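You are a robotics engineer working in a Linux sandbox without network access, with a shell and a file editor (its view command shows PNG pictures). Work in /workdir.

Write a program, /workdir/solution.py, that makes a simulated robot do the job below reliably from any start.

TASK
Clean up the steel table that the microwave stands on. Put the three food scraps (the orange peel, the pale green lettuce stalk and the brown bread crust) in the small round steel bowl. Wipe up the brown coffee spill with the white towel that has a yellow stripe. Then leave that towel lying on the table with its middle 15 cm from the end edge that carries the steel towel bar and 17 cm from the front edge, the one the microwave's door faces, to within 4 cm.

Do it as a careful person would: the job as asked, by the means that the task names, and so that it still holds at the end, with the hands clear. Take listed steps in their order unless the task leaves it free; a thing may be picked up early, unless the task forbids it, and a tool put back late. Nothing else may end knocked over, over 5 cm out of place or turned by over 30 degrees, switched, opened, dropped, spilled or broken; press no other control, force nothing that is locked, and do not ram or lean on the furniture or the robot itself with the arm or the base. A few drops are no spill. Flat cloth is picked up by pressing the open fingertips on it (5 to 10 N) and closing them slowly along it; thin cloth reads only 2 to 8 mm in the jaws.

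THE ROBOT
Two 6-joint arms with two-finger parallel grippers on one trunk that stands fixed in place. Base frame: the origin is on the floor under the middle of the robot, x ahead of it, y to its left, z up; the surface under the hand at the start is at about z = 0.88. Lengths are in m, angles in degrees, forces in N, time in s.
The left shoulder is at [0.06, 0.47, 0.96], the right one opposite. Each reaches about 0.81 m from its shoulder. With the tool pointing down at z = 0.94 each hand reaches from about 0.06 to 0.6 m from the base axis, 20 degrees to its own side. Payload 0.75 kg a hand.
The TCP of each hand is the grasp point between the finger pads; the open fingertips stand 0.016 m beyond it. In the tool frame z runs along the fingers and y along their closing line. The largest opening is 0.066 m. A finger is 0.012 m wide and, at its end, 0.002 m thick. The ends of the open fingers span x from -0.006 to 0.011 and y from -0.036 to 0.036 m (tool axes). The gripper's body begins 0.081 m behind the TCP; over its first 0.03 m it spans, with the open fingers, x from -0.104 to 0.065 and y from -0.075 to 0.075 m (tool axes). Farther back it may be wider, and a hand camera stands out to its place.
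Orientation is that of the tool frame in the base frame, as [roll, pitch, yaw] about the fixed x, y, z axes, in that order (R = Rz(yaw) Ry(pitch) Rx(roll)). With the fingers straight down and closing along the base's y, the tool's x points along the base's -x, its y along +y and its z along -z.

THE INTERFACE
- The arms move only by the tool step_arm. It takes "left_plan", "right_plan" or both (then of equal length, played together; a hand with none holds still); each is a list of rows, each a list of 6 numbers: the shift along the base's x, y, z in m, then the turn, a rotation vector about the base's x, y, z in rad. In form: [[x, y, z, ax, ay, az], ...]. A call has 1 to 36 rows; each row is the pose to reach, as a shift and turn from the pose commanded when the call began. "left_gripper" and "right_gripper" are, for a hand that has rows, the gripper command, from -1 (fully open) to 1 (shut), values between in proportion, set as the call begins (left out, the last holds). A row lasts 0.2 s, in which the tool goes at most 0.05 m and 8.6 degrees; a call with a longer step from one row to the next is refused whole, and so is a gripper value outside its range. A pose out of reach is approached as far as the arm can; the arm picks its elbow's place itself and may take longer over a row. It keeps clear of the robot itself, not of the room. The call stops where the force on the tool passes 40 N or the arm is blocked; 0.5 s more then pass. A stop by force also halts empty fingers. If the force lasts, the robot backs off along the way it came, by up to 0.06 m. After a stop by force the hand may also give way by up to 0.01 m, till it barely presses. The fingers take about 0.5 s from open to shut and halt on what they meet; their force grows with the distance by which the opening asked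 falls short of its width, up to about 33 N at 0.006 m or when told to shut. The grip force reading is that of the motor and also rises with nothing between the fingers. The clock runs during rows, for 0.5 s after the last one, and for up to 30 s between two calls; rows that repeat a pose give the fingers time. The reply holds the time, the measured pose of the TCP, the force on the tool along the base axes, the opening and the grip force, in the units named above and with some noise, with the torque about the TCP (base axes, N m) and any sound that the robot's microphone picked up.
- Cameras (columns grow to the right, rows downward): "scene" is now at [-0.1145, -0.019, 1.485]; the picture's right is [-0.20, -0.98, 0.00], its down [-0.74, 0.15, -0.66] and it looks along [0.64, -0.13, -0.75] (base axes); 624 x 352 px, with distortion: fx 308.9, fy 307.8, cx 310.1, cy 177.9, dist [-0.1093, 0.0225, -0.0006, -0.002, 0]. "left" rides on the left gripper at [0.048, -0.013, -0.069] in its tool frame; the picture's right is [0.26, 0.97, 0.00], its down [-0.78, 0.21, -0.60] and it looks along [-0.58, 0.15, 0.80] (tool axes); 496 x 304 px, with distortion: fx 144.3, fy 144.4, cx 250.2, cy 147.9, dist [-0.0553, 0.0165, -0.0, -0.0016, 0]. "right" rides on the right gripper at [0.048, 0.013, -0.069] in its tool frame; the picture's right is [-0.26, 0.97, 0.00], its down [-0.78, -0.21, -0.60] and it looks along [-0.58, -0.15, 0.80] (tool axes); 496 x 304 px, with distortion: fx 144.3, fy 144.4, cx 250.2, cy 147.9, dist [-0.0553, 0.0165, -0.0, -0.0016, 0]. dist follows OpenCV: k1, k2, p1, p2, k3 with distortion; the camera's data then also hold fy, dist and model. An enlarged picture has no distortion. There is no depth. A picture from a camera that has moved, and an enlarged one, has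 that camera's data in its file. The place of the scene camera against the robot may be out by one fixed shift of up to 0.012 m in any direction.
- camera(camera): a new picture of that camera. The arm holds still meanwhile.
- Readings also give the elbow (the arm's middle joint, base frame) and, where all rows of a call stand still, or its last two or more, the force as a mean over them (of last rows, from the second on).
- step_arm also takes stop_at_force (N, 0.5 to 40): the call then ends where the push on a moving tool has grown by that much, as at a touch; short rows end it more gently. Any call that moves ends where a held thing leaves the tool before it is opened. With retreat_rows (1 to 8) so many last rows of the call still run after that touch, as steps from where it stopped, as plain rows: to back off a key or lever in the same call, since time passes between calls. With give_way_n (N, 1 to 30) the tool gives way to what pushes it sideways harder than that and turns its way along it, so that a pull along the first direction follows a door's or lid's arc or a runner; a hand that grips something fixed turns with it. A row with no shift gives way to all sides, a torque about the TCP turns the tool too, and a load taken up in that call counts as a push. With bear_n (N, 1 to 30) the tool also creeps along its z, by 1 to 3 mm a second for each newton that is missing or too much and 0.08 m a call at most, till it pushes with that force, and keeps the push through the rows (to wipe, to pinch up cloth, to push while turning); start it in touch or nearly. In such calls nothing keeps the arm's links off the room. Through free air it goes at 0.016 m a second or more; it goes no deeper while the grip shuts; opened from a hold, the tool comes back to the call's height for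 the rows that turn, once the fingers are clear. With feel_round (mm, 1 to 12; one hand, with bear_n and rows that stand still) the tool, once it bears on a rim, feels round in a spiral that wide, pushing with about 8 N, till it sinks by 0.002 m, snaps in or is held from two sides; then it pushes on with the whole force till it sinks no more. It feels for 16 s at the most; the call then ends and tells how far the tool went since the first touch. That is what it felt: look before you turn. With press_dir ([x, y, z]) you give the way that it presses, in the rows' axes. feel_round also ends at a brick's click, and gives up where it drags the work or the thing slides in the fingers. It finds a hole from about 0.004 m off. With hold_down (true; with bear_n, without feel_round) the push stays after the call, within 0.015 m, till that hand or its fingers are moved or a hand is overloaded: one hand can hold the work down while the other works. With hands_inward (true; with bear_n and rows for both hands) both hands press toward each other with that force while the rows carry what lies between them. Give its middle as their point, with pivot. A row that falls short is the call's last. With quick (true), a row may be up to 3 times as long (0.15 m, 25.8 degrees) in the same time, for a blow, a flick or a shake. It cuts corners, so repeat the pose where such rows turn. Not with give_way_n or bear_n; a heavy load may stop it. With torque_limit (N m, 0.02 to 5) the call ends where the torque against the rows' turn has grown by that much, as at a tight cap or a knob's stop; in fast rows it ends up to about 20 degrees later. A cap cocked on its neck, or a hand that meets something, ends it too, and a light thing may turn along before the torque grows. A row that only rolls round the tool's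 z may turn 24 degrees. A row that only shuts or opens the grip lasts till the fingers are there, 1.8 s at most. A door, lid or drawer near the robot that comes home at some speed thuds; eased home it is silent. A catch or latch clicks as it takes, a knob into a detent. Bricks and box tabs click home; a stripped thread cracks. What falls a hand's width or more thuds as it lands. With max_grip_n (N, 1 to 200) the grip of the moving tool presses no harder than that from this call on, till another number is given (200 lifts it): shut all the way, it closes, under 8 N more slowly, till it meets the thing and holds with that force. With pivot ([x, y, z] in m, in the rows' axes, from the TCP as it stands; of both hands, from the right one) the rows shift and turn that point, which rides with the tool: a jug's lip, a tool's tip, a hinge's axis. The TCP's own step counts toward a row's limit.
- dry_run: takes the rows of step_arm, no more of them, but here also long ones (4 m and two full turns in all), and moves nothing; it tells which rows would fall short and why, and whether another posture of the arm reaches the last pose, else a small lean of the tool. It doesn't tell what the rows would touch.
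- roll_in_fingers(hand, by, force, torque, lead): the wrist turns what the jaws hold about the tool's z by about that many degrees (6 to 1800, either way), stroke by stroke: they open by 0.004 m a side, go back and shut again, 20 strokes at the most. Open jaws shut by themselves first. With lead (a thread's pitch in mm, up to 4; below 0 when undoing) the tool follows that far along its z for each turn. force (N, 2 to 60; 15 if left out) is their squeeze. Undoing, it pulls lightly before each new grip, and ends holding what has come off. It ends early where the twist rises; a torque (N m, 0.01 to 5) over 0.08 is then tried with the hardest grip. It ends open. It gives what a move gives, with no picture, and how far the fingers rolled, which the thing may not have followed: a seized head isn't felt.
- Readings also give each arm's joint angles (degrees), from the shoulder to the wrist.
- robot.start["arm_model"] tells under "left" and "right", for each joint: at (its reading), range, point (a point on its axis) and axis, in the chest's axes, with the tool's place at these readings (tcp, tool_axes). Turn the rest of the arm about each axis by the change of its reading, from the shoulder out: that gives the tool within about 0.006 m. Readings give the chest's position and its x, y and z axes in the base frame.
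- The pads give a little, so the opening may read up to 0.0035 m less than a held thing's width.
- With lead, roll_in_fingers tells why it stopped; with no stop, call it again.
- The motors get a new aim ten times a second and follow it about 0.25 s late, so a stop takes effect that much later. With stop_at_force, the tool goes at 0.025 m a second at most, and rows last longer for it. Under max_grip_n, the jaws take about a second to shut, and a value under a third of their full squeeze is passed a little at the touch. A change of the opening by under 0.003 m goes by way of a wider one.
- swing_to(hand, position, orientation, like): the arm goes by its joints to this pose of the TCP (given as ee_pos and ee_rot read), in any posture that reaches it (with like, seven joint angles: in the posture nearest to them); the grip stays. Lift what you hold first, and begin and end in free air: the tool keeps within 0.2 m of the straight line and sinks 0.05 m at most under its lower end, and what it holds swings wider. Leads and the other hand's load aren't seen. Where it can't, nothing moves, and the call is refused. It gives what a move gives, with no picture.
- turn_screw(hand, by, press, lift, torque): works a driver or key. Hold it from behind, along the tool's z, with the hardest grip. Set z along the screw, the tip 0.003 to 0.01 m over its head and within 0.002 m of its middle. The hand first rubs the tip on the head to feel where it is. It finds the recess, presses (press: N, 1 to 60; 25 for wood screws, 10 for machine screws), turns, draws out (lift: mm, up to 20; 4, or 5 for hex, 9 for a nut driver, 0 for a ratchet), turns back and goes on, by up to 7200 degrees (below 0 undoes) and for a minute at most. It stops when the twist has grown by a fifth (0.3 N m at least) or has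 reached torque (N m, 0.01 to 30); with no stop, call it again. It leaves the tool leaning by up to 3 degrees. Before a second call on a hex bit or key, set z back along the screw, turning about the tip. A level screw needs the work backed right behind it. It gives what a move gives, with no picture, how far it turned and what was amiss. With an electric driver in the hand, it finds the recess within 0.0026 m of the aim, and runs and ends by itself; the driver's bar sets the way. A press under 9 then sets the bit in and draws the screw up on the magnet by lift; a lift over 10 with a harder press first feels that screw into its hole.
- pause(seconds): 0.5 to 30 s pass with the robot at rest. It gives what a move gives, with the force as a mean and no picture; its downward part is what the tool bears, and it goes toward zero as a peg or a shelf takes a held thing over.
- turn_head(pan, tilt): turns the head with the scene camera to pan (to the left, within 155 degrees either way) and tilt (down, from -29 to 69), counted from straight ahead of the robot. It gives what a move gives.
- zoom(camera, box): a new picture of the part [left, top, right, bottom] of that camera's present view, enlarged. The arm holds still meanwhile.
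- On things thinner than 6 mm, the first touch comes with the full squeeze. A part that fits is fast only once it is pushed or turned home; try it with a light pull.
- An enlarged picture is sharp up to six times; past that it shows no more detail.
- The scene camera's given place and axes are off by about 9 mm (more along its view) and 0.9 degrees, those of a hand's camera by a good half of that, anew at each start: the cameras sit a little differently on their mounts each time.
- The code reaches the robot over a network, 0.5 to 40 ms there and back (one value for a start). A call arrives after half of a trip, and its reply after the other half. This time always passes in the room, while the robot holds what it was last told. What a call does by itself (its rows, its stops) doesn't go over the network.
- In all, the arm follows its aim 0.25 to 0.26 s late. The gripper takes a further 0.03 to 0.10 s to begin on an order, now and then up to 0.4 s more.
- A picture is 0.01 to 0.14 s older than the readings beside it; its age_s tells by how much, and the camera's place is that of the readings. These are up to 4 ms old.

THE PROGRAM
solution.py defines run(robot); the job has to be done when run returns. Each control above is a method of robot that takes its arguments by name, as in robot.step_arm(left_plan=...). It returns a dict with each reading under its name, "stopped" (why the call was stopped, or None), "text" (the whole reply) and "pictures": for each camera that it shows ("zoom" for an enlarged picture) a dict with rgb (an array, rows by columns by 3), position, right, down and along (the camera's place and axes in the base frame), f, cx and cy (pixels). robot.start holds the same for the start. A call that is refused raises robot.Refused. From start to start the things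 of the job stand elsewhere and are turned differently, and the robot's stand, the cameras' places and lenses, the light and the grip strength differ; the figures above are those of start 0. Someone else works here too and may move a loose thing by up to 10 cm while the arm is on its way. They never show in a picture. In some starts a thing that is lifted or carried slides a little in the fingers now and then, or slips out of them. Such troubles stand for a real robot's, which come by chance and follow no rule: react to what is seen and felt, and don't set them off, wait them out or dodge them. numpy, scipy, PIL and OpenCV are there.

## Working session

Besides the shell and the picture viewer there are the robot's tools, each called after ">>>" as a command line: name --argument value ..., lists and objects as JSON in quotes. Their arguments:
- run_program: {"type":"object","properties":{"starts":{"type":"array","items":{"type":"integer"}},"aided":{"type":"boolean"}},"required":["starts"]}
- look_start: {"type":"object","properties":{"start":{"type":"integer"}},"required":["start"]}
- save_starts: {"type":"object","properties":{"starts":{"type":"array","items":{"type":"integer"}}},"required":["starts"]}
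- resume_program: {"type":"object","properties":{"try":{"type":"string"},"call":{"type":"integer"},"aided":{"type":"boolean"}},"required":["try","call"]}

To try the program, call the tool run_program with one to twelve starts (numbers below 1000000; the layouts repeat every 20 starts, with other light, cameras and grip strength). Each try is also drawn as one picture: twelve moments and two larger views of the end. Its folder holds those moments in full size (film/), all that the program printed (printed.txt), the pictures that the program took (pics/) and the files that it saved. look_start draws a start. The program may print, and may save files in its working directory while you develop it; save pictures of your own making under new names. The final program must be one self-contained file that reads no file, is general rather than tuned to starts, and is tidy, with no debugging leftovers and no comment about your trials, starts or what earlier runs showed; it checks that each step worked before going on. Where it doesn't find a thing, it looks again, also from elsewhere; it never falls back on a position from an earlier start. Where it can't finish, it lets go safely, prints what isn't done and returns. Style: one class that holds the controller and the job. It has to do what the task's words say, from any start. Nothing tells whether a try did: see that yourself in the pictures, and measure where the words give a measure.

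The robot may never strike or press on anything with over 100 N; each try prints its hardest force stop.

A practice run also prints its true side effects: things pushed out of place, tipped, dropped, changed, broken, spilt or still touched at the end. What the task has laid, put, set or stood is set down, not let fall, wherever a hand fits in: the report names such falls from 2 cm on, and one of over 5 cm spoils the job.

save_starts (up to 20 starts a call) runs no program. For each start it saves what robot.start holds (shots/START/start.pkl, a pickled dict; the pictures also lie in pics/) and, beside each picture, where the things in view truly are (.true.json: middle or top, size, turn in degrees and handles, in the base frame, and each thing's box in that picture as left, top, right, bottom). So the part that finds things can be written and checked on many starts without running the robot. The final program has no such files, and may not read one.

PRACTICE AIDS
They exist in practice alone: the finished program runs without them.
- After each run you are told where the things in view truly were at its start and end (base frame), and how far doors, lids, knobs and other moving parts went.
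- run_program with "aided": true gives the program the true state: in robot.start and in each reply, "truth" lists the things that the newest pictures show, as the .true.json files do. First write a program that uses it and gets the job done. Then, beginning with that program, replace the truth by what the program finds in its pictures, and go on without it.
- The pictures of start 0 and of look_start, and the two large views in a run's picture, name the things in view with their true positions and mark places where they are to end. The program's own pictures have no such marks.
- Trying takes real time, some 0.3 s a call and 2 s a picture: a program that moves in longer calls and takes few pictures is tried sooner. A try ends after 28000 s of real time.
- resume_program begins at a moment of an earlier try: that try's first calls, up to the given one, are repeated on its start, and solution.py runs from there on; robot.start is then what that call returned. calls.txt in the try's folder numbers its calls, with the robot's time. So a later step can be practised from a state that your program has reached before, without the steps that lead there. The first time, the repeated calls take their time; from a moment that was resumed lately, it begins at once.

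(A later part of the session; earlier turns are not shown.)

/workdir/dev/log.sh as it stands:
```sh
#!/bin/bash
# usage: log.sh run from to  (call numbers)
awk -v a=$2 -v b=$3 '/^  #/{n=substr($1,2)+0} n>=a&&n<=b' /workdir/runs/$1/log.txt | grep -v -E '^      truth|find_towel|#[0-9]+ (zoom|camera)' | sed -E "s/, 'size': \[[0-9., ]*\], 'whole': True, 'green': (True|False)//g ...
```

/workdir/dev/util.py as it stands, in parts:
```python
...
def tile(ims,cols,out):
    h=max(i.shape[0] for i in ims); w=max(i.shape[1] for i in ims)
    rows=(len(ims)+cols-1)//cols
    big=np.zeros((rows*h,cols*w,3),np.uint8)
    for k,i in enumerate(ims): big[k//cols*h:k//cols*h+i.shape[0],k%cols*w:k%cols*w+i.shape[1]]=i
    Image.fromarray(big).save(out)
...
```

```bash
cd /workdir && dev/log.sh 020_start111 0 75 200 | grep -v "^survey\|find_bowl"; grep -n "^sink" runs/020_start111/log.txt | cut -c1-100
```

```text
  #1 t6.2 l n28 d[-86. 353. -43.]  [0.1456, 0.7037, 1.1657] [-179.7, -0.9, -110.6] F [1.9, 3.9, 5.1] w 0.066 0.0  
  #2 t10.1 r n17 d[-156. -232.   10.]  [0.1465, -0.7058, 1.1664] [179.9, -0.7, 110.3] F [3.2, -7.3, 4.0] w 0.066 0.0  
  #3 turn_head {'pan': 30.9, 'tilt': 46.6}
  #5 turn_head {'pan': 40.0868898546316, 'tilt': 37.44070501778001}
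level_head [] [0.07, -0.94, 0.0]
locate_table [] [[0.224, 0.2075], [1.0, 0.0087], [0.366, 0.3389]]
calibrate ['left', 'pic', [0.2305, 0.3491, 1.2094, -0.0005, -0.3]] {'left': [-0.0, -2.9, 3.0, 0.5], 'right': [0.0, 0.0, 0.0, 0.0]}
calibrate ['left', 'pic', [0.1493, 0.6908, 1.1656, 68.32, -4.0398]] {'left': [-0.1, -2.5, 3.0, 0.6], 'right': [0.0, 0.0, 0.0, 0.0]}
calibrate ['right', 'pic', [0.3008, -0.47, 1.1579, 0.0993, -0.4]] {'left': [-0.1, -2.5, 3.0, 0.6], 'right': [-0.1, -1.1, 1.8, 2.2]}
calibrate ['right', 'pic', [0.1395, -0.7011, 1.1665, -72.6304, -2.5293]] {'left': [-0.1, -2.5, 3.0, 0.6], 'right': [-0.2, -1.0, 1.7, 2.2]}
choose_scrap [] -> [{[0.4694, 0.4341], 111.5504, 'size': [0.0607, 0.0282], 'whole': True}, 'left', True] 
  #13 t17.3 l n2 d[0. 0. 0.] {'left_gripper': -1.0} [0.1444, 0.7039, 1.1648] [-179.7, -1.0, -110.3] F [0.8, 2.0, 1.8] w 0.066 0.0  
  #14 t22.5 l n23 d[ 296. -255. -148.]  [0.4353, 0.4485, 1.017] [176.9, 1.5, 175.7] F [-13.4, 1.9, -3.6] w 0.066 0.0  
travel ['left', [0.4296, 0.4376, 1.02, -5.0114, 0.0]] 
calibrate ['left', 'pic', [0.4241, 0.4401, 1.0172, -4.6767, -1.5269]] {'left': [-0.1, -2.5, 3.1, 0.6], 'right': [-0.2, -1.0, 1.7, 2.2]}
check_scrap TROUBLE a scrap is no longer where it was
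pick_up TROUBLE a scrap is no longer where it was
free_hand ['left'] 
  #17 t27.8 l n22 d[-293.  270.  155.]  [0.1502, 0.7222, 1.1681] [178.8, 2.4, -109.0] F [4.7, 9.6, 5.4] w 0.066 0.2  
choose_scrap [] -> [{[0.4694, 0.4342], 110.6903, 'size': [0.0609, 0.0285], 'whole': True}, 'left', True] 
  #21 t31.8 l n2 d[0. 0. 0.] {'left_gripper': -1.0} [0.149, 0.722, 1.1681] [178.8, 2.3, -108.8] F [4.0, 7.5, 4.3] w 0.066 0.1  
  #22 t37.0 l n23 d[ 291. -276. -150.]  [0.4348, 0.4415, 1.0241] [176.6, 2.9, 175.4] F [-3.4, 0.3, 2.5] w 0.066 0.1  
travel ['left', [0.4295, 0.4377, 1.02, -4.9987, 0.0]] 
calibrate ['left', 'pic', [0.4231, 0.4334, 1.0241, -4.9475, -0.2548]] {'left': [-0.1, -2.6, 3.1, 0.5], 'right': [-0.2, -1.0, 1.7, 2.2]}
check_scrap ['left', {[0.4712, 0.4069], 111.9049, 'size': [0.0609, 0.0285], 'whole': True}] [0.0019, -0.0273]
  #25 t40.9 l n13 d[ 52. -27. -59.]  [0.4854, 0.4162, 0.9617] [176.0, 0.0, 112.3] F [-15.2, 2.2, -2.5] w 0.066 0.1  
travel ['left', [0.4712, 0.4069, 0.961, -68.0951, 0.0], {[0.4712, 0.4069], 111.9049, 'size': [0.0609, 0.0285], 'whole': True}] 
calibrate ['left', 'pic', [0.4732, 0.4083, 0.9617, -67.6721, 0.5606]] {'left': [-0.1, -2.6, 3.1, 0.5], 'right': [-0.2, -1.0, 1.7, 2.2]}
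check_scrap ['left', {[0.4634, 0.4075], 110.4462, 'size': [0.0609, 0.0285], 'whole': True}] [-0.006, -0.0267]
  #28 t42.9 l n4 d[-16.  -0. -36.]  [0.4734, 0.4145, 0.9307] [176.6, -0.5, 110.1] F [2.9, -0.3, 6.7] w 0.066 0.0  
calibrate ['left', 'pic', [0.4614, 0.4071, 0.9307, -69.6107, 0.13]] {'left': [-0.1, -2.6, 3.0, 0.5], 'right': [-0.2, -1.0, 1.7, 2.2]}
check_scrap ['left', {[0.4645, 0.408], 111.3557, 'size': [0.0609, 0.0285], 'whole': True}] [-0.0049, -0.0262]
  #31 t44.5 l n4 d[2. 1. 0.] {'bear_n': 2} [0.4744, 0.4142, 0.9271] [176.5, -0.6, 109.9] F [1.8, -0.8, 7.3] w 0.066 0.1  
  #32 t45.8 l n4 d[1. 1. 0.] {'bear_n': 2} [0.4756, 0.4142, 0.9233] [176.6, -0.7, 109.8] F [2.0, -0.1, 6.2] w 0.066 0.1  
  #33 t47.1 l n4 d[0. 1. 0.] {'bear_n': 2} [0.4764, 0.4151, 0.919] [176.5, -0.6, 109.8] F [2.2, -0.3, 6.8] w 0.066 0.1  
  #34 t48.5 l n4 d[-0.  0.  0.] {'bear_n': 2} [0.4761, 0.4153, 0.9163] [176.5, -0.6, 109.8] F [2.3, -0.9, 7.2] w 0.066 0.0  
  #35 t49.8 l n4 d[-0.  0.  0.] {'bear_n': 2} [0.4758, 0.4154, 0.9135] [176.5, -0.6, 109.8] F [3.3, -1.5, 7.1] w 0.066 0.0  
  #36 t50.9 l n3 d[ 0. -0.  0.] {'bear_n': 2} [0.476, 0.4152, 0.9123] [176.5, -0.6, 109.8] F [1.7, -1.0, 6.7] w 0.066 0.0  
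  #37 t52.0 l n3 d[0. 0. 0.] {'bear_n': 2} [0.4764, 0.4155, 0.9102] [176.5, -0.6, 109.7] F [2.4, -0.8, 6.5] w 0.066 0.0  
  #38 t52.9 l n2 d[0. 0. 0.] {'bear_n': 2} [0.4765, 0.4157, 0.9092] [176.5, -0.6, 109.7] F [2.7, -1.6, 6.6] w 0.066 0.0  
  #39 t53.8 l n2 d[0. 0. 0.] {'bear_n': 2} [0.4761, 0.4156, 0.9079] [176.5, -0.6, 109.7] F [2.2, -0.7, 6.0] w 0.066 0.1  
  #40 t54.8 l n2 d[0. 0. 0.] {'bear_n': 2} [0.4764, 0.4155, 0.9068] [176.5, -0.6, 109.7] F [3.8, -1.2, 5.7] w 0.066 0.0  
  #41 t55.7 l n2 d[0. 0. 0.] {'bear_n': 2} [0.4766, 0.4158, 0.9049] [176.5, -0.6, 109.7] F [2.6, -0.9, 7.2] w 0.066 0.1  
  #42 t56.6 l n2 d[0. 0. 0.] {'bear_n': 2} [0.4765, 0.4157, 0.9041] [176.5, -0.6, 109.7] F [2.6, -0.4, 6.2] w 0.066 0.0  
  #43 t57.5 l n2 d[0. 0. 0.] {'bear_n': 2} [0.4767, 0.4157, 0.9025] [176.5, -0.6, 109.7] F [3.1, -0.9, 8.0] w 0.066 0.1  
  #44 t58.4 l n2 d[0. 0. 0.] {'bear_n': 2} [0.4762, 0.4158, 0.9011] [176.5, -0.6, 109.7] F [3.2, -0.3, 6.1] w 0.066 0.0  
sink ['left', [0.4645, 0.408, 0.896, -69.5538, 0.0]] -> 0.0051 
  #45 t63.1 l n7 d[0. 0. 0.] {'max_grip_n': 5, 'left_gripper': 1.0} [0.4755, 0.4168, 0.8978] [176.7, -0.7, 109.7] F [2.1, -0.4, 5.7] w 0.0231 6.2  
  #46 t64.4 l n3 d[ 3. -0. 33.]  [0.4743, 0.4172, 0.9144] [177.3, -1.1, 109.8] F [-1.2, 0.5, -11.1] w 0.0231 6.3  
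  #47 t65.9 l n5 d[ 1. -1. 47.]  [0.4772, 0.4155, 0.9599] [175.9, -1.0, 110.4] F [-0.7, -0.2, -9.4] w 0.0231 5.8  
pick_up ['left', {[0.4645, 0.408], 111.3557, 'size': [0.0609, 0.0285], 'whole': True}] 
  #48 t70.5 l n17 d[-199.  170.    7.]  [0.2843, 0.5842, 0.9828] [174.4, 1.1, -157.7] F [13.0, 3.9, 1.5] w 0.0231 5.8  
travel ['left', [0.2775, 0.5731, 0.98, 22.9917, 0.0]] 
check_bowl [] -> True {[0.3274, 0.5835]}
  #50 t72.0 l n5 d[42. 20. -5.]  [0.3194, 0.6019, 0.9793] [177.5, 3.1, -156.4] F [-10.9, -5.8, -2.3] w 0.0231 5.9  
  #51 t73.0 l n2 d[ 8.  3. -4.]  [0.3268, 0.6053, 0.9756] [177.5, 3.1, -156.2] F [-11.9, -4.1, -2.6] w 0.0231 5.7  
ABOVE left [0.3213, 0.5927, 0.9755, 24.0329, 0.1921] [0.3274, 0.5835]
calibrate ['left', 'pic', [0.3213, 0.5927, 0.9755, 24.0329, 0.1921]] {'left': [-0.1, -2.6, 3.0, 0.5], 'right': [-0.2, -1.0, 1.7, 2.2]}
  #53 t74.4 l n4 d[ 2. -0.  0.] {'bear_n': 2} [0.3306, 0.6063, 0.9737] [177.5, 3.4, -156.2] F [-8.8, -2.1, 0.5] w 0.0231 6.0  
  #54 t75.7 l n4 d[-1. -1.  0.] {'bear_n': 2} [0.332, 0.6068, 0.9735] [177.5, 3.9, -156.2] F [2.0, 1.7, 7.1] w 0.0231 5.8  
  #55 t77.0 l n4 d[0. 0. 0.] {'bear_n': 2} [0.3328, 0.6065, 0.9702] [177.5, 4.1, -156.2] F [0.2, 0.9, 6.8] w 0.0231 5.4  
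  #56 t78.3 l n4 d[-2. -1.  0.] {'bear_n': 2} [0.3302, 0.6053, 0.9651] [177.5, 3.7, -156.3] F [4.1, 2.9, 4.7] w 0.0231 5.7  
  #57 t79.7 l n4 d[-1. -0.  0.] {'bear_n': 2} [0.3291, 0.6048, 0.962] [177.5, 3.7, -156.3] F [4.1, 2.2, 6.6] w 0.0231 5.9  
  #58 t81.0 l n4 d[0. 0. 0.] {'bear_n': 2} [0.33, 0.6054, 0.9603] [177.5, 4.1, -156.4] F [2.5, 1.7, 7.6] w 0.0231 6.2  
  #59 t82.3 l n4 d[-0. -0.  0.] {'bear_n': 2} [0.329, 0.605, 0.9573] [177.5, 4.1, -156.4] F [1.5, 1.2, 6.7] w 0.0231 5.8  
  #60 t83.6 l n4 d[ 0. -0.  0.] {'bear_n': 2} [0.3293, 0.6049, 0.9539] [177.5, 4.2, -156.3] F [0.7, 0.9, 7.6] w 0.0231 5.7  
  #61 t84.9 l n4 d[0. 0. 0.] {'bear_n': 2} [0.3296, 0.6048, 0.9507] [177.5, 4.2, -156.3] F [0.9, 1.3, 7.3] w 0.0231 4.8  
  #62 t86.3 l n4 d[-0.  0.  0.] {'bear_n': 2} [0.3295, 0.6049, 0.9477] [177.5, 4.1, -156.3] F [0.8, 1.4, 7.0] w 0.0231 6.0  
  #63 t87.6 l n4 d[-0. -0.  0.] {'bear_n': 2} [0.3298, 0.6049, 0.9445] [177.5, 4.2, -156.3] F [1.8, 1.7, 6.9] w 0.0231 5.4  
  #64 t88.9 l n4 d[-0. -0.  0.] {'bear_n': 2} [0.3292, 0.6047, 0.9419] [177.5, 4.2, -156.3] F [1.8, 1.4, 7.9] w 0.0231 6.3  
  #65 t90.2 l n4 d[0. 0. 0.] {'bear_n': 2} [0.3299, 0.6051, 0.9396] [177.5, 4.2, -156.4] F [0.4, 0.4, 7.7] w 0.0231 6.0  
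  #66 t91.5 l n4 d[-0. -0.  0.] {'bear_n': 2} [0.3296, 0.6049, 0.9364] [177.5, 4.2, -156.3] F [1.3, 0.7, 7.4] w 0.0231 5.7  
sink ['left', [0.3235, 0.5927, 0.909, 22.9917, 0.0]] -> 0.0271 
  #67 t92.9 l n3 d[0. 0. 0.] {'left_gripper': -0.06} [0.3293, 0.6048, 0.9361] [177.5, 4.2, -156.3] F [0.4, -0.7, 4.6] w 0.0352 0.1  
  #68 t94.4 l n5 d[-1.  0. 56.]  [0.3259, 0.6039, 0.9783] [177.3, 1.8, -156.2] F [1.6, -0.4, -9.6] w 0.0352 0.1  
  #69 t95.3 l n2 d[-0. -0. 17.]  [0.3264, 0.6042, 0.9949] [177.5, 2.2, -156.2] F [2.4, -0.2, -9.5] w 0.0352 0.0  
put_in_bowl ['left'] 
  #70 t99.1 l n16 d[-184.  114.  170.]  [0.1482, 0.7236, 1.1699] [177.4, 2.8, -109.0] F [3.9, 8.9, 4.1] w 0.0352 0.0  
choose_scrap [] -> [{[0.2497, 0.4395], 117.7029, 'size': [0.05, 0.0341], 'whole': True}, 'left', True] 
  #74 t101.9 l n2 d[0. 0. 0.] {'left_gripper': -1.0} [0.1469, 0.7237, 1.1706] [177.3, 2.8, -108.6] F [4.3, 9.5, 5.6] w 0.066 0.1  
  #75 t108.0 l n27 d[ 108. -276. -214.]  [0.2516, 0.4436, 0.9631] [178.0, -1.2, 118.3] F [12.5, -2.8, 4.0] w 0.066 0.1  
91:sink ['left', [0.4645, 0.408, 0.896, -69.5538, 0.0]] -> 0.0051 
122:sink ['left', [0.3235, 0.5927, 0.909, 22.9917, 0.0]] -> 0.0271 
169:sink ['left', [0.2511, 0.448, 0.896, -62.289, 0.0]] -> 0.0132 
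216:sink ['left', [0.258, 0.4561, 0.896, 112.9846, 0.0]] -> 0.0132 
262:sink ['left', [0.2524, 0.447, 0.896, -52.0797, 0.0]] -> 0.0135 
308:sink ['left', [0.258, 0.4485, 0.896, 27.701, 0.0]] -> 0.0122 
355:sink ['left', [0.2501, 0.4501, 0.8967, -77.141, 4.0]] -> 0.0126 
404:sink ['left', [0.2579, 0.4585, 0.896, 107.6326, 0.0]] -> 0.0112 
450:sink ['left', [0.2531, 0.4483, 0.8967, -47.2392, 4.0]] -> 0.0119 
496:sink ['left', [0.2578, 0.4493, 0.896, 28.0011, 0.0]] -> 0.0135 
544:sink ['left', [0.2574, 0.4592, 0.896, 117.5857, 0.0]] -> 0.0134 
592:sink ['left', [0.2501, 0.4507, 0.8967, -77.993, 4.0]] -> 0.0132 
634:sink ['left', [0.5259, 0.5632, 0.8989, -4.9563, 48.0]] -> 0.0021 
683:sink ['left', [0.4967, 0.5634, 0.8989, 72.1451, 48.0]] -> 0.002 
714:sink ['left', [0.3348, 0.5927, 0.915, 10.6922, 28.0]] -> 0.0261 
730:sink ['left', [0.4967, 0.5634, 0.8989, 72.1451, 48.0]] -> 0.0025 
774:sink ['left', [0.5007, 0.563, 0.8989, 71.3964, 48.0]] -> 0.0017 
805:sink ['left', [0.3348, 0.5939, 0.915, 10.8194, 28.0]] -> 0.0247 
821:sink ['left', [0.5007, 0.563, 0.8989, 71.3964, 48.0]] -> 0.0024 
864:sink ['left', [0.5029, 0.5615, 0.8989, 68.9216, 48.0]] -> 0.0018 
895:sink ['left', [0.3341, 0.5948, 0.915, 11.0339, 28.0]] -> 0.0253 
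910:sink ['left', [0.5029, 0.5615, 0.8989, 68.9216, 48.0]] -> 0.0143 
954:sink ['left', [0.3439, 0.309, 0.9034, 0.8612, 16.0]] -> 0.0042 
1021:sink ['left', [0.3815, 0.3251, 0.9034, -17.1733, 16.0]] -> 0.0027 
1110:sink ['left', [0.3675, 0.3714, 0.9034, -6.0385, 16.0]] -> 0.0094 
```

```bash
cd /workdir && for s in 100 118 111; do echo == $s; grep -E "^(locate_table|level_head|check_scrap|check_towel|find_towel|choose_scrap|calibrate|plan_pinch)" runs/020_start$s/log.txt | sed -E "s/'size': \[[0-9., ]*\]//g; s/'xy': //g; s/'turn': //g; s/-> None//; s/, 'whole': True//" | awk '/^find_towel/{ft=$0; next} /^calibrate/{c=$0; sub(/.*\{/,"",c); next} /^check_towel/{print "      " ft} {print substr($0,1,110), (/^check_/?c:"")}' | head -42; done
```

```text
== 100
level_head []  [0.64, 0.28, 0.0] 
locate_table []  [[0.2525, -0.2101], [0.704, -0.7102], [0.3674, 0.3431]] 
choose_scrap [] -> [{[0.4555, -0.0379], 30.6542, }, 'left', True]  
check_scrap ['left', {[0.4594, -0.0436], 31.0456, }]  [0.004, -0.0057] 'left': [-0.3, -2.6, 0.6, -2.2], 'right': [0.1, -0.0, 1.4, -2.3]}
check_scrap ['left', {[0.4596, -0.0403], 31.0419, }]  [0.0041, -0.0024] 'left': [-0.1, -2.6, 0.6, -2.0], 'right': [0.1, -0.0, 1.4, -2.3]}
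check_scrap ['left', {[0.4603, -0.0406], 30.4482, }]  [0.0048, -0.0027] 'left': [-0.1, -2.5, 0.6, -2.0], 'right': [0.1, -0.0, 1.4, -2.3]}
choose_scrap [] -> [{[0.6313, -0.1936], 177.8784, }, 'right', False]  
check_scrap ['right', {[0.6342, -0.1869], 177.3151, }]  [0.0077, 0.004] 'left': [-0.1, -2.5, 0.6, -2.0], 'right': [-0.1, -0.0, 1.4, -2.5]}
check_scrap ['right', {[0.6345, -0.1876], 177.8403, }]  [0.008, 0.0033] 'left': [-0.1, -2.5, 0.6, -2.0], 'right': [-0.1, -0.0, 1.4, -2.5]}
check_scrap ['right', {[0.6348, -0.1879], 178.0475, }]  [0.0083, 0.003] 'left': [-0.1, -2.5, 0.6, -2.0], 'right': [-0.2, -0.1, 1.4, -2.6]}
choose_scrap [] -> [{[0.4605, -0.0875], 121.4911, }, 'left', True]  
check_scrap ['left', {[0.4583, -0.0956], 120.7224, }]  [0.006, -0.0051] 'left': [-0.1, -2.5, 0.6, -2.0], 'right': [-0.2, -0.1, 1.4, -2.6]}
check_scrap ['left', {[0.4568, -0.0969], 121.5886, }]  [0.0045, -0.0064] 'left': [-0.1, -2.5, 0.6, -2.0], 'right': [-0.2, -0.1, 1.4, -2.6]}
choose_scrap [] -> [{[0.5967, -0.1049], 136.8175, }, 'right', False]  
check_scrap ['right', {[0.6017, -0.0953], 135.5623, }]  [0.0096, 0.0032] 'left': [-0.2, -2.5, 0.6, -2.0], 'right': [-0.2, -0.1, 1.4, -2.6]}
check_scrap ['right', {[0.6021, -0.0944], 136.195, }]  [0.01, 0.0041] 'left': [-0.2, -2.5, 0.6, -2.0], 'right': [-0.2, -0.1, 1.4, -2.6]}
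choose_scrap [] -> [{[0.4705, -0.0832], 120.6939, }, 'left', True]  
check_scrap ['left', {[0.4658, -0.0952], 121.1667, }]  [0.0053, -0.008] 'left': [-0.2, -2.5, 0.6, -2.0], 'right': [-0.2, -0.1, 1.4, -2.6]}
check_scrap ['left', {[0.4661, -0.0972], 122.1883, }]  [0.0055, -0.01] 'left': [-0.2, -2.5, 0.6, -2.0], 'right': [-0.2, -0.1, 1.4, -2.6]}
choose_scrap [] -> [{[0.467, -0.0966], 122.4934, }, 'left', True]  
check_scrap ['left', {[0.4655, -0.0932], 121.6688, }]  [0.004, -0.0066] 'left': [-0.2, -2.5, 0.6, -2.0], 'right': [-0.2, -0.1, 1.4, -2.6]}
check_scrap ['left', {[0.467, -0.0962], 117.5119, }]  [0.0055, -0.0096] 'left': [-0.2, -2.5, 0.6, -2.0], 'right': [-0.2, -0.1, 1.4, -2.6]}
choose_scrap [] -> [{[0.4683, -0.0954], 121.5319, }, 'left', True]  
check_scrap ['left', {[0.4673, -0.0958], 122.953, }]  [0.0045, -0.01] 'left': [-0.2, -2.5, 0.6, -2.0], 'right': [-0.2, -0.1, 1.4, -2.6]}
check_scrap ['left', {[0.4681, -0.095], 122.2157, }]  [0.0053, -0.0092] 'left': [-0.2, -2.5, 0.6, -2.0], 'right': [-0.2, -0.1, 1.4, -2.6]}
plan_pinch ['arr(18, 2)'] -> ['right', [0.4138, -0.2324, 0.9034, 44.7918, 16.0]]  
      find_towel ['pic']  
check_towel TROUBLE the towel is no longer where it was 'left': [-0.2, -2.5, 0.6, -2.0], 'right': [-0.2, -0.1, 1.4, -2.6]}
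plan_pinch ['arr(18, 2)'] -> ['right', [0.4138, -0.2325, 0.9034, 44.7656, 16.0]]  
      find_towel ['pic']  
check_towel TROUBLE the towel is no longer where it was 'left': [-0.2, -2.5, 0.6, -2.0], 'right': [-0.1, -0.2, 1.4, -2.5]}
plan_pinch ['arr(18, 2)'] -> ['right', [0.4138, -0.2325, 0.9034, 44.7791, 16.0]]  
      find_towel ['pic']  
check_towel ['right']   'left': [-0.2, -2.5, 0.6, -2.0], 'right': [-0.2, -0.2, 1.4, -2.6]}
plan_pinch [[[0.15, 0.17]]] -> ['right', [0.4366, -0.227, 0.9034, 40.7051, 16.0]]  
      find_towel ['pic'] -> {[0.4444, -0.2167], 129.5888, } 
check_towel ['right']   'left': [-0.2, -2.5, 0.6, -2.0], 'right': [-0.2, -0.2, 1.5, -2.6]}
== 118
level_head []  [0.12, 0.17, 0.0] 
locate_table []  [[0.2137, -0.3943], [0.9998, 0.0175], [0.3668, 0.3424]] 
choose_scrap [] -> [{[0.3835, -0.1639], 137.2764, }, 'left', True]  
check_scrap TROUBLE a scrap is no longer where it was 'left': [0.4, -1.2, 3.3, 2.0], 'right': [-0.1, 3.3, -1.2, 2.0]}
choose_scrap [] -> [{[0.3836, -0.1639], 137.6318, }, 'left', True]  
check_scrap TROUBLE a scrap is no longer where it was 'left': [0.5, -1.3, 3.2, 2.1], 'right': [-0.1, 3.3, -1.2, 2.0]}
choose_scrap [] -> [{[0.3836, -0.1639], 137.6318, }, 'left', True]  
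check_scrap ['left', {[0.3836, -0.1639], 137.6318, }]  [0.0, 0.0] 'left': [0.7, -1.3, 3.2, 2.1], 'right': [-0.1, 3.3, -1.2, 2.0]}
check_scrap ['left', {[0.3836, -0.1639], 137.6318, }]  [0.0, 0.0] 'left': [0.7, -1.3, 3.2, 2.2], 'right': [-0.1, 3.3, -1.2, 2.0]}
check_scrap ['left', {[0.3924, -0.1729], 137.8206, }]  [0.0088, -0.009] 'left': [0.6, -1.3, 3.2, 2.1], 'right': [-0.1, 3.3, -1.2, 2.0]}
choose_scrap [] -> [{[0.3918, -0.1738], 126.2697, }, 'left', True]  
check_scrap ['left', {[0.3941, -0.1728], 126.5605, }]  [0.0112, -0.0081] 'left': [0.8, -1.3, 3.2, 2.2], 'right': [-0.1, 3.3, -1.2, 2.0]}
check_scrap ['left', {[0.3941, -0.1728], 126.5605, }]  [0.0112, -0.0081] 'left': [0.7, -1.3, 3.2, 2.2], 'right': [-0.1, 3.3, -1.2, 2.0]}
choose_scrap [] -> [{[0.3939, -0.1743], 120.2028, }, 'left', True]  
check_scrap ['left', {[0.3934, -0.1733], 120.2028, }]  [0.0107, -0.0071] 'left': [0.7, -1.3, 3.2, 2.2], 'right': [-0.1, 3.3, -1.2, 2.0]}
check_scrap ['left', {[0.3958, -0.1743], 120.7978, }]  [0.0131, -0.0081] 'left': [0.9, -1.4, 3.1, 2.4], 'right': [-0.1, 3.3, -1.2, 2.0]}
choose_scrap [] -> [{[0.3122, -0.1855], 24.8706, }, 'left', True]  
check_scrap ['left', {[0.3124, -0.1811], 25.3263, }]  [0.0133, -0.0037] 'left': [1.0, -1.4, 3.1, 2.4], 'right': [-0.1, 3.3, -1.2, 2.0]}
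check_scrap ['left', {[0.3124, -0.1817], 26.2253, }]  [0.0133, -0.0043] 'left': [1.0, -1.4, 3.1, 2.4], 'right': [-0.1, 3.3, -1.2, 2.0]}
choose_scrap [] -> [{[0.5277, 0.0749], 56.8823, }, 'left', True]  
check_scrap ['left', {[0.5307, 0.0671], 56.8823, }]  [0.0163, -0.0122] 'left': [1.1, -1.4, 3.0, 2.5], 'right': [-0.1, 3.3, -1.2, 2.0]}
check_scrap TROUBLE a scrap is no longer where it was 'left': [1.0, -1.4, 3.0, 2.5], 'right': [-0.1, 3.3, -1.2, 2.0]}
choose_scrap [] -> [{[0.5308, 0.0672], 56.8813, }, 'left', True]  
check_scrap ['left', {[0.5319, 0.0662], 56.8813, }]  [0.0174, -0.0132] 'left': [1.0, -1.4, 3.1, 2.5], 'right': [-0.1, 3.3, -1.2, 2.0]}
check_scrap TROUBLE a scrap is no longer where it was 'left': [1.0, -1.4, 3.1, 2.5], 'right': [-0.1, 3.3, -1.2, 2.0]}
choose_scrap [] -> [{[0.5069, 0.1455], 144.6575, , 'whole': False}, 'left', True]  
check_scrap ['left', {[0.5074, 0.146], 146.0753, , 'whole': False}]  [0.0179, -0.0126] 'left': [1.1, -1.5, 3.0, 2.5], 'right': [-0.1, 3.3, -1.2, 2.0]}
check_scrap ['left', {[0.5077, 0.1456], 145.9685, , 'whole': False}]  [0.0181, -0.0131] 'left': [1.1, -1.5, 3.0, 2.5], 'right': [-0.1, 3.3, -1.2, 2.0]}
choose_scrap [] -> [{[0.5108, 0.1378], 123.887, , 'whole': False}, 'left', True]  
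check_scrap ['left', {[0.5146, 0.1419], 123.887, , 'whole': False}]  [0.0219, -0.009] 'left': [1.1, -1.5, 3.0, 2.5], 'right': [-0.1, 3.3, -1.2, 2.0]}
check_scrap TROUBLE a scrap is no longer where it was 'left': [1.1, -1.5, 3.0, 2.5], 'right': [-0.1, 3.3, -1.2, 2.0]}
choose_scrap [] -> [{[0.5148, 0.1419], 123.058, , 'whole': False}, 'left', True]  
check_scrap ['left', {[0.5092, 0.1388], 125.5611, , 'whole': False}]  [0.0164, -0.0121] 'left': [1.1, -1.4, 3.0, 2.5], 'right': [-0.1, 3.3, -1.2, 2.0]}
check_scrap ['left', {[0.5097, 0.1379], 125.4365, , 'whole': False}]  [0.0169, -0.013] 'left': [1.1, -1.4, 3.0, 2.5], 'right': [-0.1, 3.3, -1.2, 2.0]}
choose_scrap [] -> [{[0.5107, 0.1371], 117.3198, , 'whole': False}, 'left', True]  
check_scrap ['left', {[0.5116, 0.1408], 117.3198, , 'whole': False}]  [0.0178, -0.0093] 'left': [1.0, -1.4, 3.1, 2.5], 'right': [-0.1, 3.3, -1.2, 2.0]}
check_scrap ['left', {[0.5205, 0.145], 117.3198, , 'whole': False}]  [0.0267, -0.0051] 'left': [1.0, -1.4, 3.1, 2.5], 'right': [-0.1, 3.3, -1.2, 2.0]}
plan_pinch ['arr(18, 2)'] -> ['right', [0.3524, -0.2917, 0.9034, -0.9872, 16.0]]  
      find_towel ['pic'] -> {[0.3489, -0.294], 179.6448, } 
check_towel ['right']   'left': [1.0, -1.4, 3.1, 2.5], 'right': [0.1, 3.3, -1.1, 2.1]}
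plan_pinch [[[0.15, 0.17]]] -> ['right', [0.3634, -0.2637, 0.9034, -4.9033, 16.0]]  
      find_towel ['pic'] -> {[0.3597, -0.2648], 175.974, } 
== 111
level_head []  [0.07, -0.94, 0.0] 
locate_table []  [[0.224, 0.2075], [1.0, 0.0087], [0.366, 0.3389]] 
choose_scrap [] -> [{[0.4694, 0.4341], 111.5504, }, 'left', True]  
check_scrap TROUBLE a scrap is no longer where it was 'left': [-0.1, -2.5, 3.1, 0.6], 'right': [-0.2, -1.0, 1.7, 2.2]}
choose_scrap [] -> [{[0.4694, 0.4342], 110.6903, }, 'left', True]  
check_scrap ['left', {[0.4712, 0.4069], 111.9049, }]  [0.0019, -0.0273] 'left': [-0.1, -2.6, 3.1, 0.5], 'right': [-0.2, -1.0, 1.7, 2.2]}
check_scrap ['left', {[0.4634, 0.4075], 110.4462, }]  [-0.006, -0.0267] 'left': [-0.1, -2.6, 3.1, 0.5], 'right': [-0.2, -1.0, 1.7, 2.2]}
check_scrap ['left', {[0.4645, 0.408], 111.3557, }]  [-0.0049, -0.0262] 'left': [-0.1, -2.6, 3.0, 0.5], 'right': [-0.2, -1.0, 1.7, 2.2]}
choose_scrap [] -> [{[0.2497, 0.4395], 117.7029, }, 'left', True]  
check_scrap ['left', {[0.2506, 0.448], 117.711, }]  [-0.004, -0.0176] 'left': [-0.1, -2.6, 2.9, 0.5], 'right': [-0.2, -1.0, 1.7, 2.2]}
check_scrap ['left', {[0.2511, 0.448], 117.8298, }]  [-0.0035, -0.0176] 'left': [-0.1, -2.6, 2.9, 0.5], 'right': [-0.2, -1.0, 1.7, 2.2]}
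choose_scrap [] -> [{[0.2511, 0.448], 117.7032, }, 'left', True]  
check_scrap ['left', {[0.2576, 0.4571], 117.9846, }]  [0.003, -0.0085] 'left': [-0.1, -2.6, 2.9, 0.6], 'right': [-0.2, -1.0, 1.7, 2.2]}
check_scrap ['left', {[0.258, 0.4561], 117.8403, }]  [0.0035, -0.0095] 'left': [-0.1, -2.6, 2.9, 0.6], 'right': [-0.2, -1.0, 1.7, 2.2]}
choose_scrap [] -> [{[0.258, 0.4561], 117.7029, }, 'left', True]  
check_scrap ['left', {[0.252, 0.4479], 117.9203, }]  [-0.0025, -0.0177] 'left': [-0.1, -2.7, 2.9, 0.6], 'right': [-0.2, -1.0, 1.7, 2.2]}
check_scrap ['left', {[0.2524, 0.447], 118.0999, }]  [-0.0021, -0.0186] 'left': [-0.1, -2.7, 2.9, 0.6], 'right': [-0.2, -1.0, 1.7, 2.2]}
choose_scrap [] -> [{[0.2524, 0.447], 117.7032, }, 'left', True]  
check_scrap ['left', {[0.2582, 0.4478], 117.701, }]  [0.0036, -0.0178] 'left': [-0.1, -2.6, 2.9, 0.6], 'right': [-0.2, -1.0, 1.7, 2.2]}
check_scrap ['left', {[0.258, 0.4485], 118.1126, }]  [0.0035, -0.0171] 'left': [-0.0, -2.5, 3.0, 0.6], 'right': [-0.2, -1.0, 1.7, 2.2]}
choose_scrap [] -> [{[0.2582, 0.4485], 117.1475, }, 'left', True]  
check_scrap ['left', {[0.2503, 0.4496], 117.859, }]  [-0.0044, -0.016] 'left': [0.0, -2.5, 2.9, 0.7], 'right': [-0.2, -1.0, 1.7, 2.2]}
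check_scrap ['left', {[0.2503, 0.4494], 116.5825, }]  [-0.0044, -0.0163] 'left': [0.1, -2.5, 2.9, 0.7], 'right': [-0.2, -1.0, 1.7, 2.2]}
choose_scrap [] -> [{[0.2502, 0.4494], 116.3007, }, 'left', True]  
check_scrap ['left', {[0.2581, 0.4572], 117.6326, }]  [0.0035, -0.0085] 'left': [0.1, -2.5, 2.9, 0.7], 'right': [-0.2, -1.0, 1.7, 2.2]}
check_scrap ['left', {[0.2579, 0.4585], 121.0903, }]  [0.0033, -0.0072] 'left': [0.1, -2.5, 2.9, 0.7], 'right': [-0.2, -1.0, 1.7, 2.2]}
choose_scrap [] -> [{[0.2577, 0.4584], 117.309, }, 'left', True]  
check_scrap ['left', {[0.2525, 0.4487], 117.7608, }]  [-0.0019, -0.0169] 'left': [0.1, -2.5, 2.9, 0.7], 'right': [-0.2, -1.0, 1.7, 2.2]}
check_scrap ['left', {[0.2536, 0.4478], 118.0921, }]  [-0.0009, -0.0178] 'left': [0.1, -2.6, 2.8, 0.7], 'right': [-0.2, -1.0, 1.7, 2.2]}
choose_scrap [] -> [{[0.2534, 0.4479], 117.7066, }, 'left', True]  
check_scrap ['left', {[0.2582, 0.4481], 118.0011, }]  [0.004, -0.0176] 'left': [0.1, -2.5, 2.9, 0.7], 'right': [-0.2, -1.0, 1.7, 2.2]}
check_scrap ['left', {[0.2578, 0.4493], 117.4564, }]  [0.0036, -0.0163] 'left': [0.1, -2.5, 2.9, 0.7], 'right': [-0.2, -1.0, 1.7, 2.2]}
choose_scrap [] -> [{[0.2578, 0.4491], 117.7066, }, 'left', True]  
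check_scrap ['left', {[0.2572, 0.4581], 117.5857, }]  [0.0031, -0.0073] 'left': [0.1, -2.5, 2.9, 0.7], 'right': [-0.2, -1.0, 1.7, 2.2]}
check_scrap ['left', {[0.2574, 0.4592], 119.1672, }]  [0.0032, -0.0063] 'left': [0.1, -2.5, 2.9, 0.7], 'right': [-0.2, -1.0, 1.7, 2.2]}
choose_scrap [] -> [{[0.2574, 0.4593], 117.7015, }, 'left', True]  
check_scrap ['left', {[0.2507, 0.4496], 117.007, }]  [-0.0035, -0.016] 'left': [0.2, -2.5, 2.8, 0.8], 'right': [-0.2, -1.0, 1.7, 2.2]}
check_scrap ['left', {[0.2502, 0.45], 117.0229, }]  [-0.0039, -0.0156] 'left': [0.2, -2.5, 2.8, 0.8], 'right': [-0.2, -1.0, 1.7, 2.2]}
choose_scrap [] -> [{[0.5108, 0.5678], 170.6639, }, 'left', True]  
check_scrap ['left', {[0.5253, 0.5622], 170.0437, }]  [0.0105, -0.0212] 'left': [0.9, -2.5, 2.8, 1.5], 'right': [-0.2, -1.0, 1.7, 2.2]}
check_scrap ['left', {[0.5262, 0.5639], 169.912, }]  [0.0114, -0.0195] 'left': [1.0, -2.5, 2.8, 1.6], 'right': [-0.2, -1.0, 1.7, 2.2]}
choose_scrap [] -> [{[0.5048, 0.5621], 171.3772, }, 'left', True]  
```

```bash
cd /workdir && grep -n -B6 -E "^check_(scrap|towel) TROUBLE" runs/020_start118/log.txt runs/020_start100/log.txt runs/020_start111/log.txt | grep -E "#[0-9]+ (camera|zoom)|TROUBLE" | cut -c1-140; cat dev/util.py
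```

```text
runs/020_start118/log.txt-35-  #16 camera {'camera': 'left'}
runs/020_start118/log.txt-38-  #17 zoom {'camera': 'left', 'box': [208, 52, 283, 111]}
runs/020_start118/log.txt:40:check_scrap TROUBLE a scrap is no longer where it was
runs/020_start118/log.txt-59-  #26 camera {'camera': 'left'}
runs/020_start118/log.txt-62-  #27 zoom {'camera': 'left', 'box': [208, 51, 284, 111]}
runs/020_start118/log.txt:64:check_scrap TROUBLE a scrap is no longer where it was
runs/020_start118/log.txt-420-  #248 camera {'camera': 'left'}
runs/020_start118/log.txt-423-  #249 zoom {'camera': 'left', 'box': [174, 0, 353, 109]}
runs/020_start118/log.txt:425:check_scrap TROUBLE a scrap is no longer where it was
runs/020_start118/log.txt-449-  #259 camera {'camera': 'left'}
runs/020_start118/log.txt-452-  #260 zoom {'camera': 'left', 'box': [168, 0, 385, 105]}
runs/020_start118/log.txt:454:check_scrap TROUBLE a scrap is no longer where it was
runs/020_start118/log.txt-564-  #325 camera {'camera': 'left'}
runs/020_start118/log.txt-567-  #326 zoom {'camera': 'left', 'box': [175, 0, 335, 128]}
runs/020_start118/log.txt:569:check_scrap TROUBLE a scrap is no longer where it was
runs/020_start100/log.txt-525-  #302 camera {'camera': 'right'}
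runs/020_start100/log.txt:529:check_towel TROUBLE the towel is no longer where it was
runs/020_start100/log.txt-546-  #309 camera {'camera': 'right'}
runs/020_start100/log.txt:550:check_towel TROUBLE the towel is no longer where it was
runs/020_start111/log.txt-34-  #15 camera {'camera': 'left'}
runs/020_start111/log.txt-37-  #16 zoom {'camera': 'left', 'box': [199, 77, 277, 150]}
runs/020_start111/log.txt:39:check_scrap TROUBLE a scrap is no longer where it was
runs/020_start111/log.txt-1048-  #635 camera {'camera': 'left'}
runs/020_start111/log.txt:1052:check_towel TROUBLE the towel is no longer where it was
runs/020_start111/log.txt-1069-  #642 camera {'camera': 'left'}
runs/020_start111/log.txt:1073:check_towel TROUBLE the towel is no longer where it was
import json,numpy as np,cv2,pickle,glob,os
from PIL import Image
def load(path):
    d=json.load(open(path.replace('.png','.json')))
    pic={k:(np.array(v) if isinstance(v,list) else v) for k,v in d.items()}
    pic['rgb']=np.array(Image.open(path).convert('RGB'))
    return pic
def cleaner(parts=None):
    src=''.join(open(p).read() for p in sorted(glob.glob('/workdir/dev/p[0-9]_*.py')))
    ns={}; exec(compile(src,'joined','exec'),ns); return ns
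def tile(ims,cols,out):
    h=max(i.shape[0] for i in ims); w=max(i.shape[1] for i in ims)
    rows=(len(ims)+cols-1)//cols
    big=np.zeros((rows*h,cols*w,3),np.uint8)
    for k,i in enumerate(ims): big[k//cols*h:k//cols*h+i.shape[0],k%cols*w:k%cols*w+i.shape[1]]=i
    Image.fromarray(big).save(out)
def rep(c,T,scraps):
    out=[]
    for x in scraps:
        n=min(['orange peel','lettuce stalk','bread crust'],key=lambda n:np.linalg.norm(x['xy']-T[n]['centre'][:2]))
        e=(x['xy']-T[n]['centre'][:2])*1e3
        out.append(f"{n[:3] if np.linalg.norm(e)<45 else 'FALSE'} e({e[0]:.0f},{e[1]:.0f}) a{c.wrap(x['turn']-T[n]['yaw'],90):.0f} s{x['size'][0]*1e3:.0f}x{x['size'][1]*1e3:.0f} h{x.get('hue',0):.2f} p{x.get('pallor',0):.2f} f{x.get('filled',0):.2f}{'' if x['whole'] else ' cut'}")
    return ' | '.join(out)
```

```bash
cd /workdir && python3 - <<'EOF'
import sys; sys.path.insert(0,'dev')
from util import *
def L(r,n):
    p=glob.glob(f'runs/{r}/c{n:03d}_*.png')[0]; im=np.array(Image.open(p).convert('RGB'))
    s=min(496/im.shape[1],304/im.shape[0]); im=cv2.resize(im,None,fx=s,fy=s); cv2.putText(im,f'{r[-3:]} {n}',(5,15),0,0.5,(255,0,0),1); return im
A='020_start118'
tile([L(A,16),L(A,17),L(A,248),L(A,249),L(A,259),L(A,260),L(A,325),L(A,326),L('020_start100',302),L('020_start111',635),L('020_start111',15),L('020_start111',16)],3,'/tmp/a.png')
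EOF
```

```text
(no output)
```

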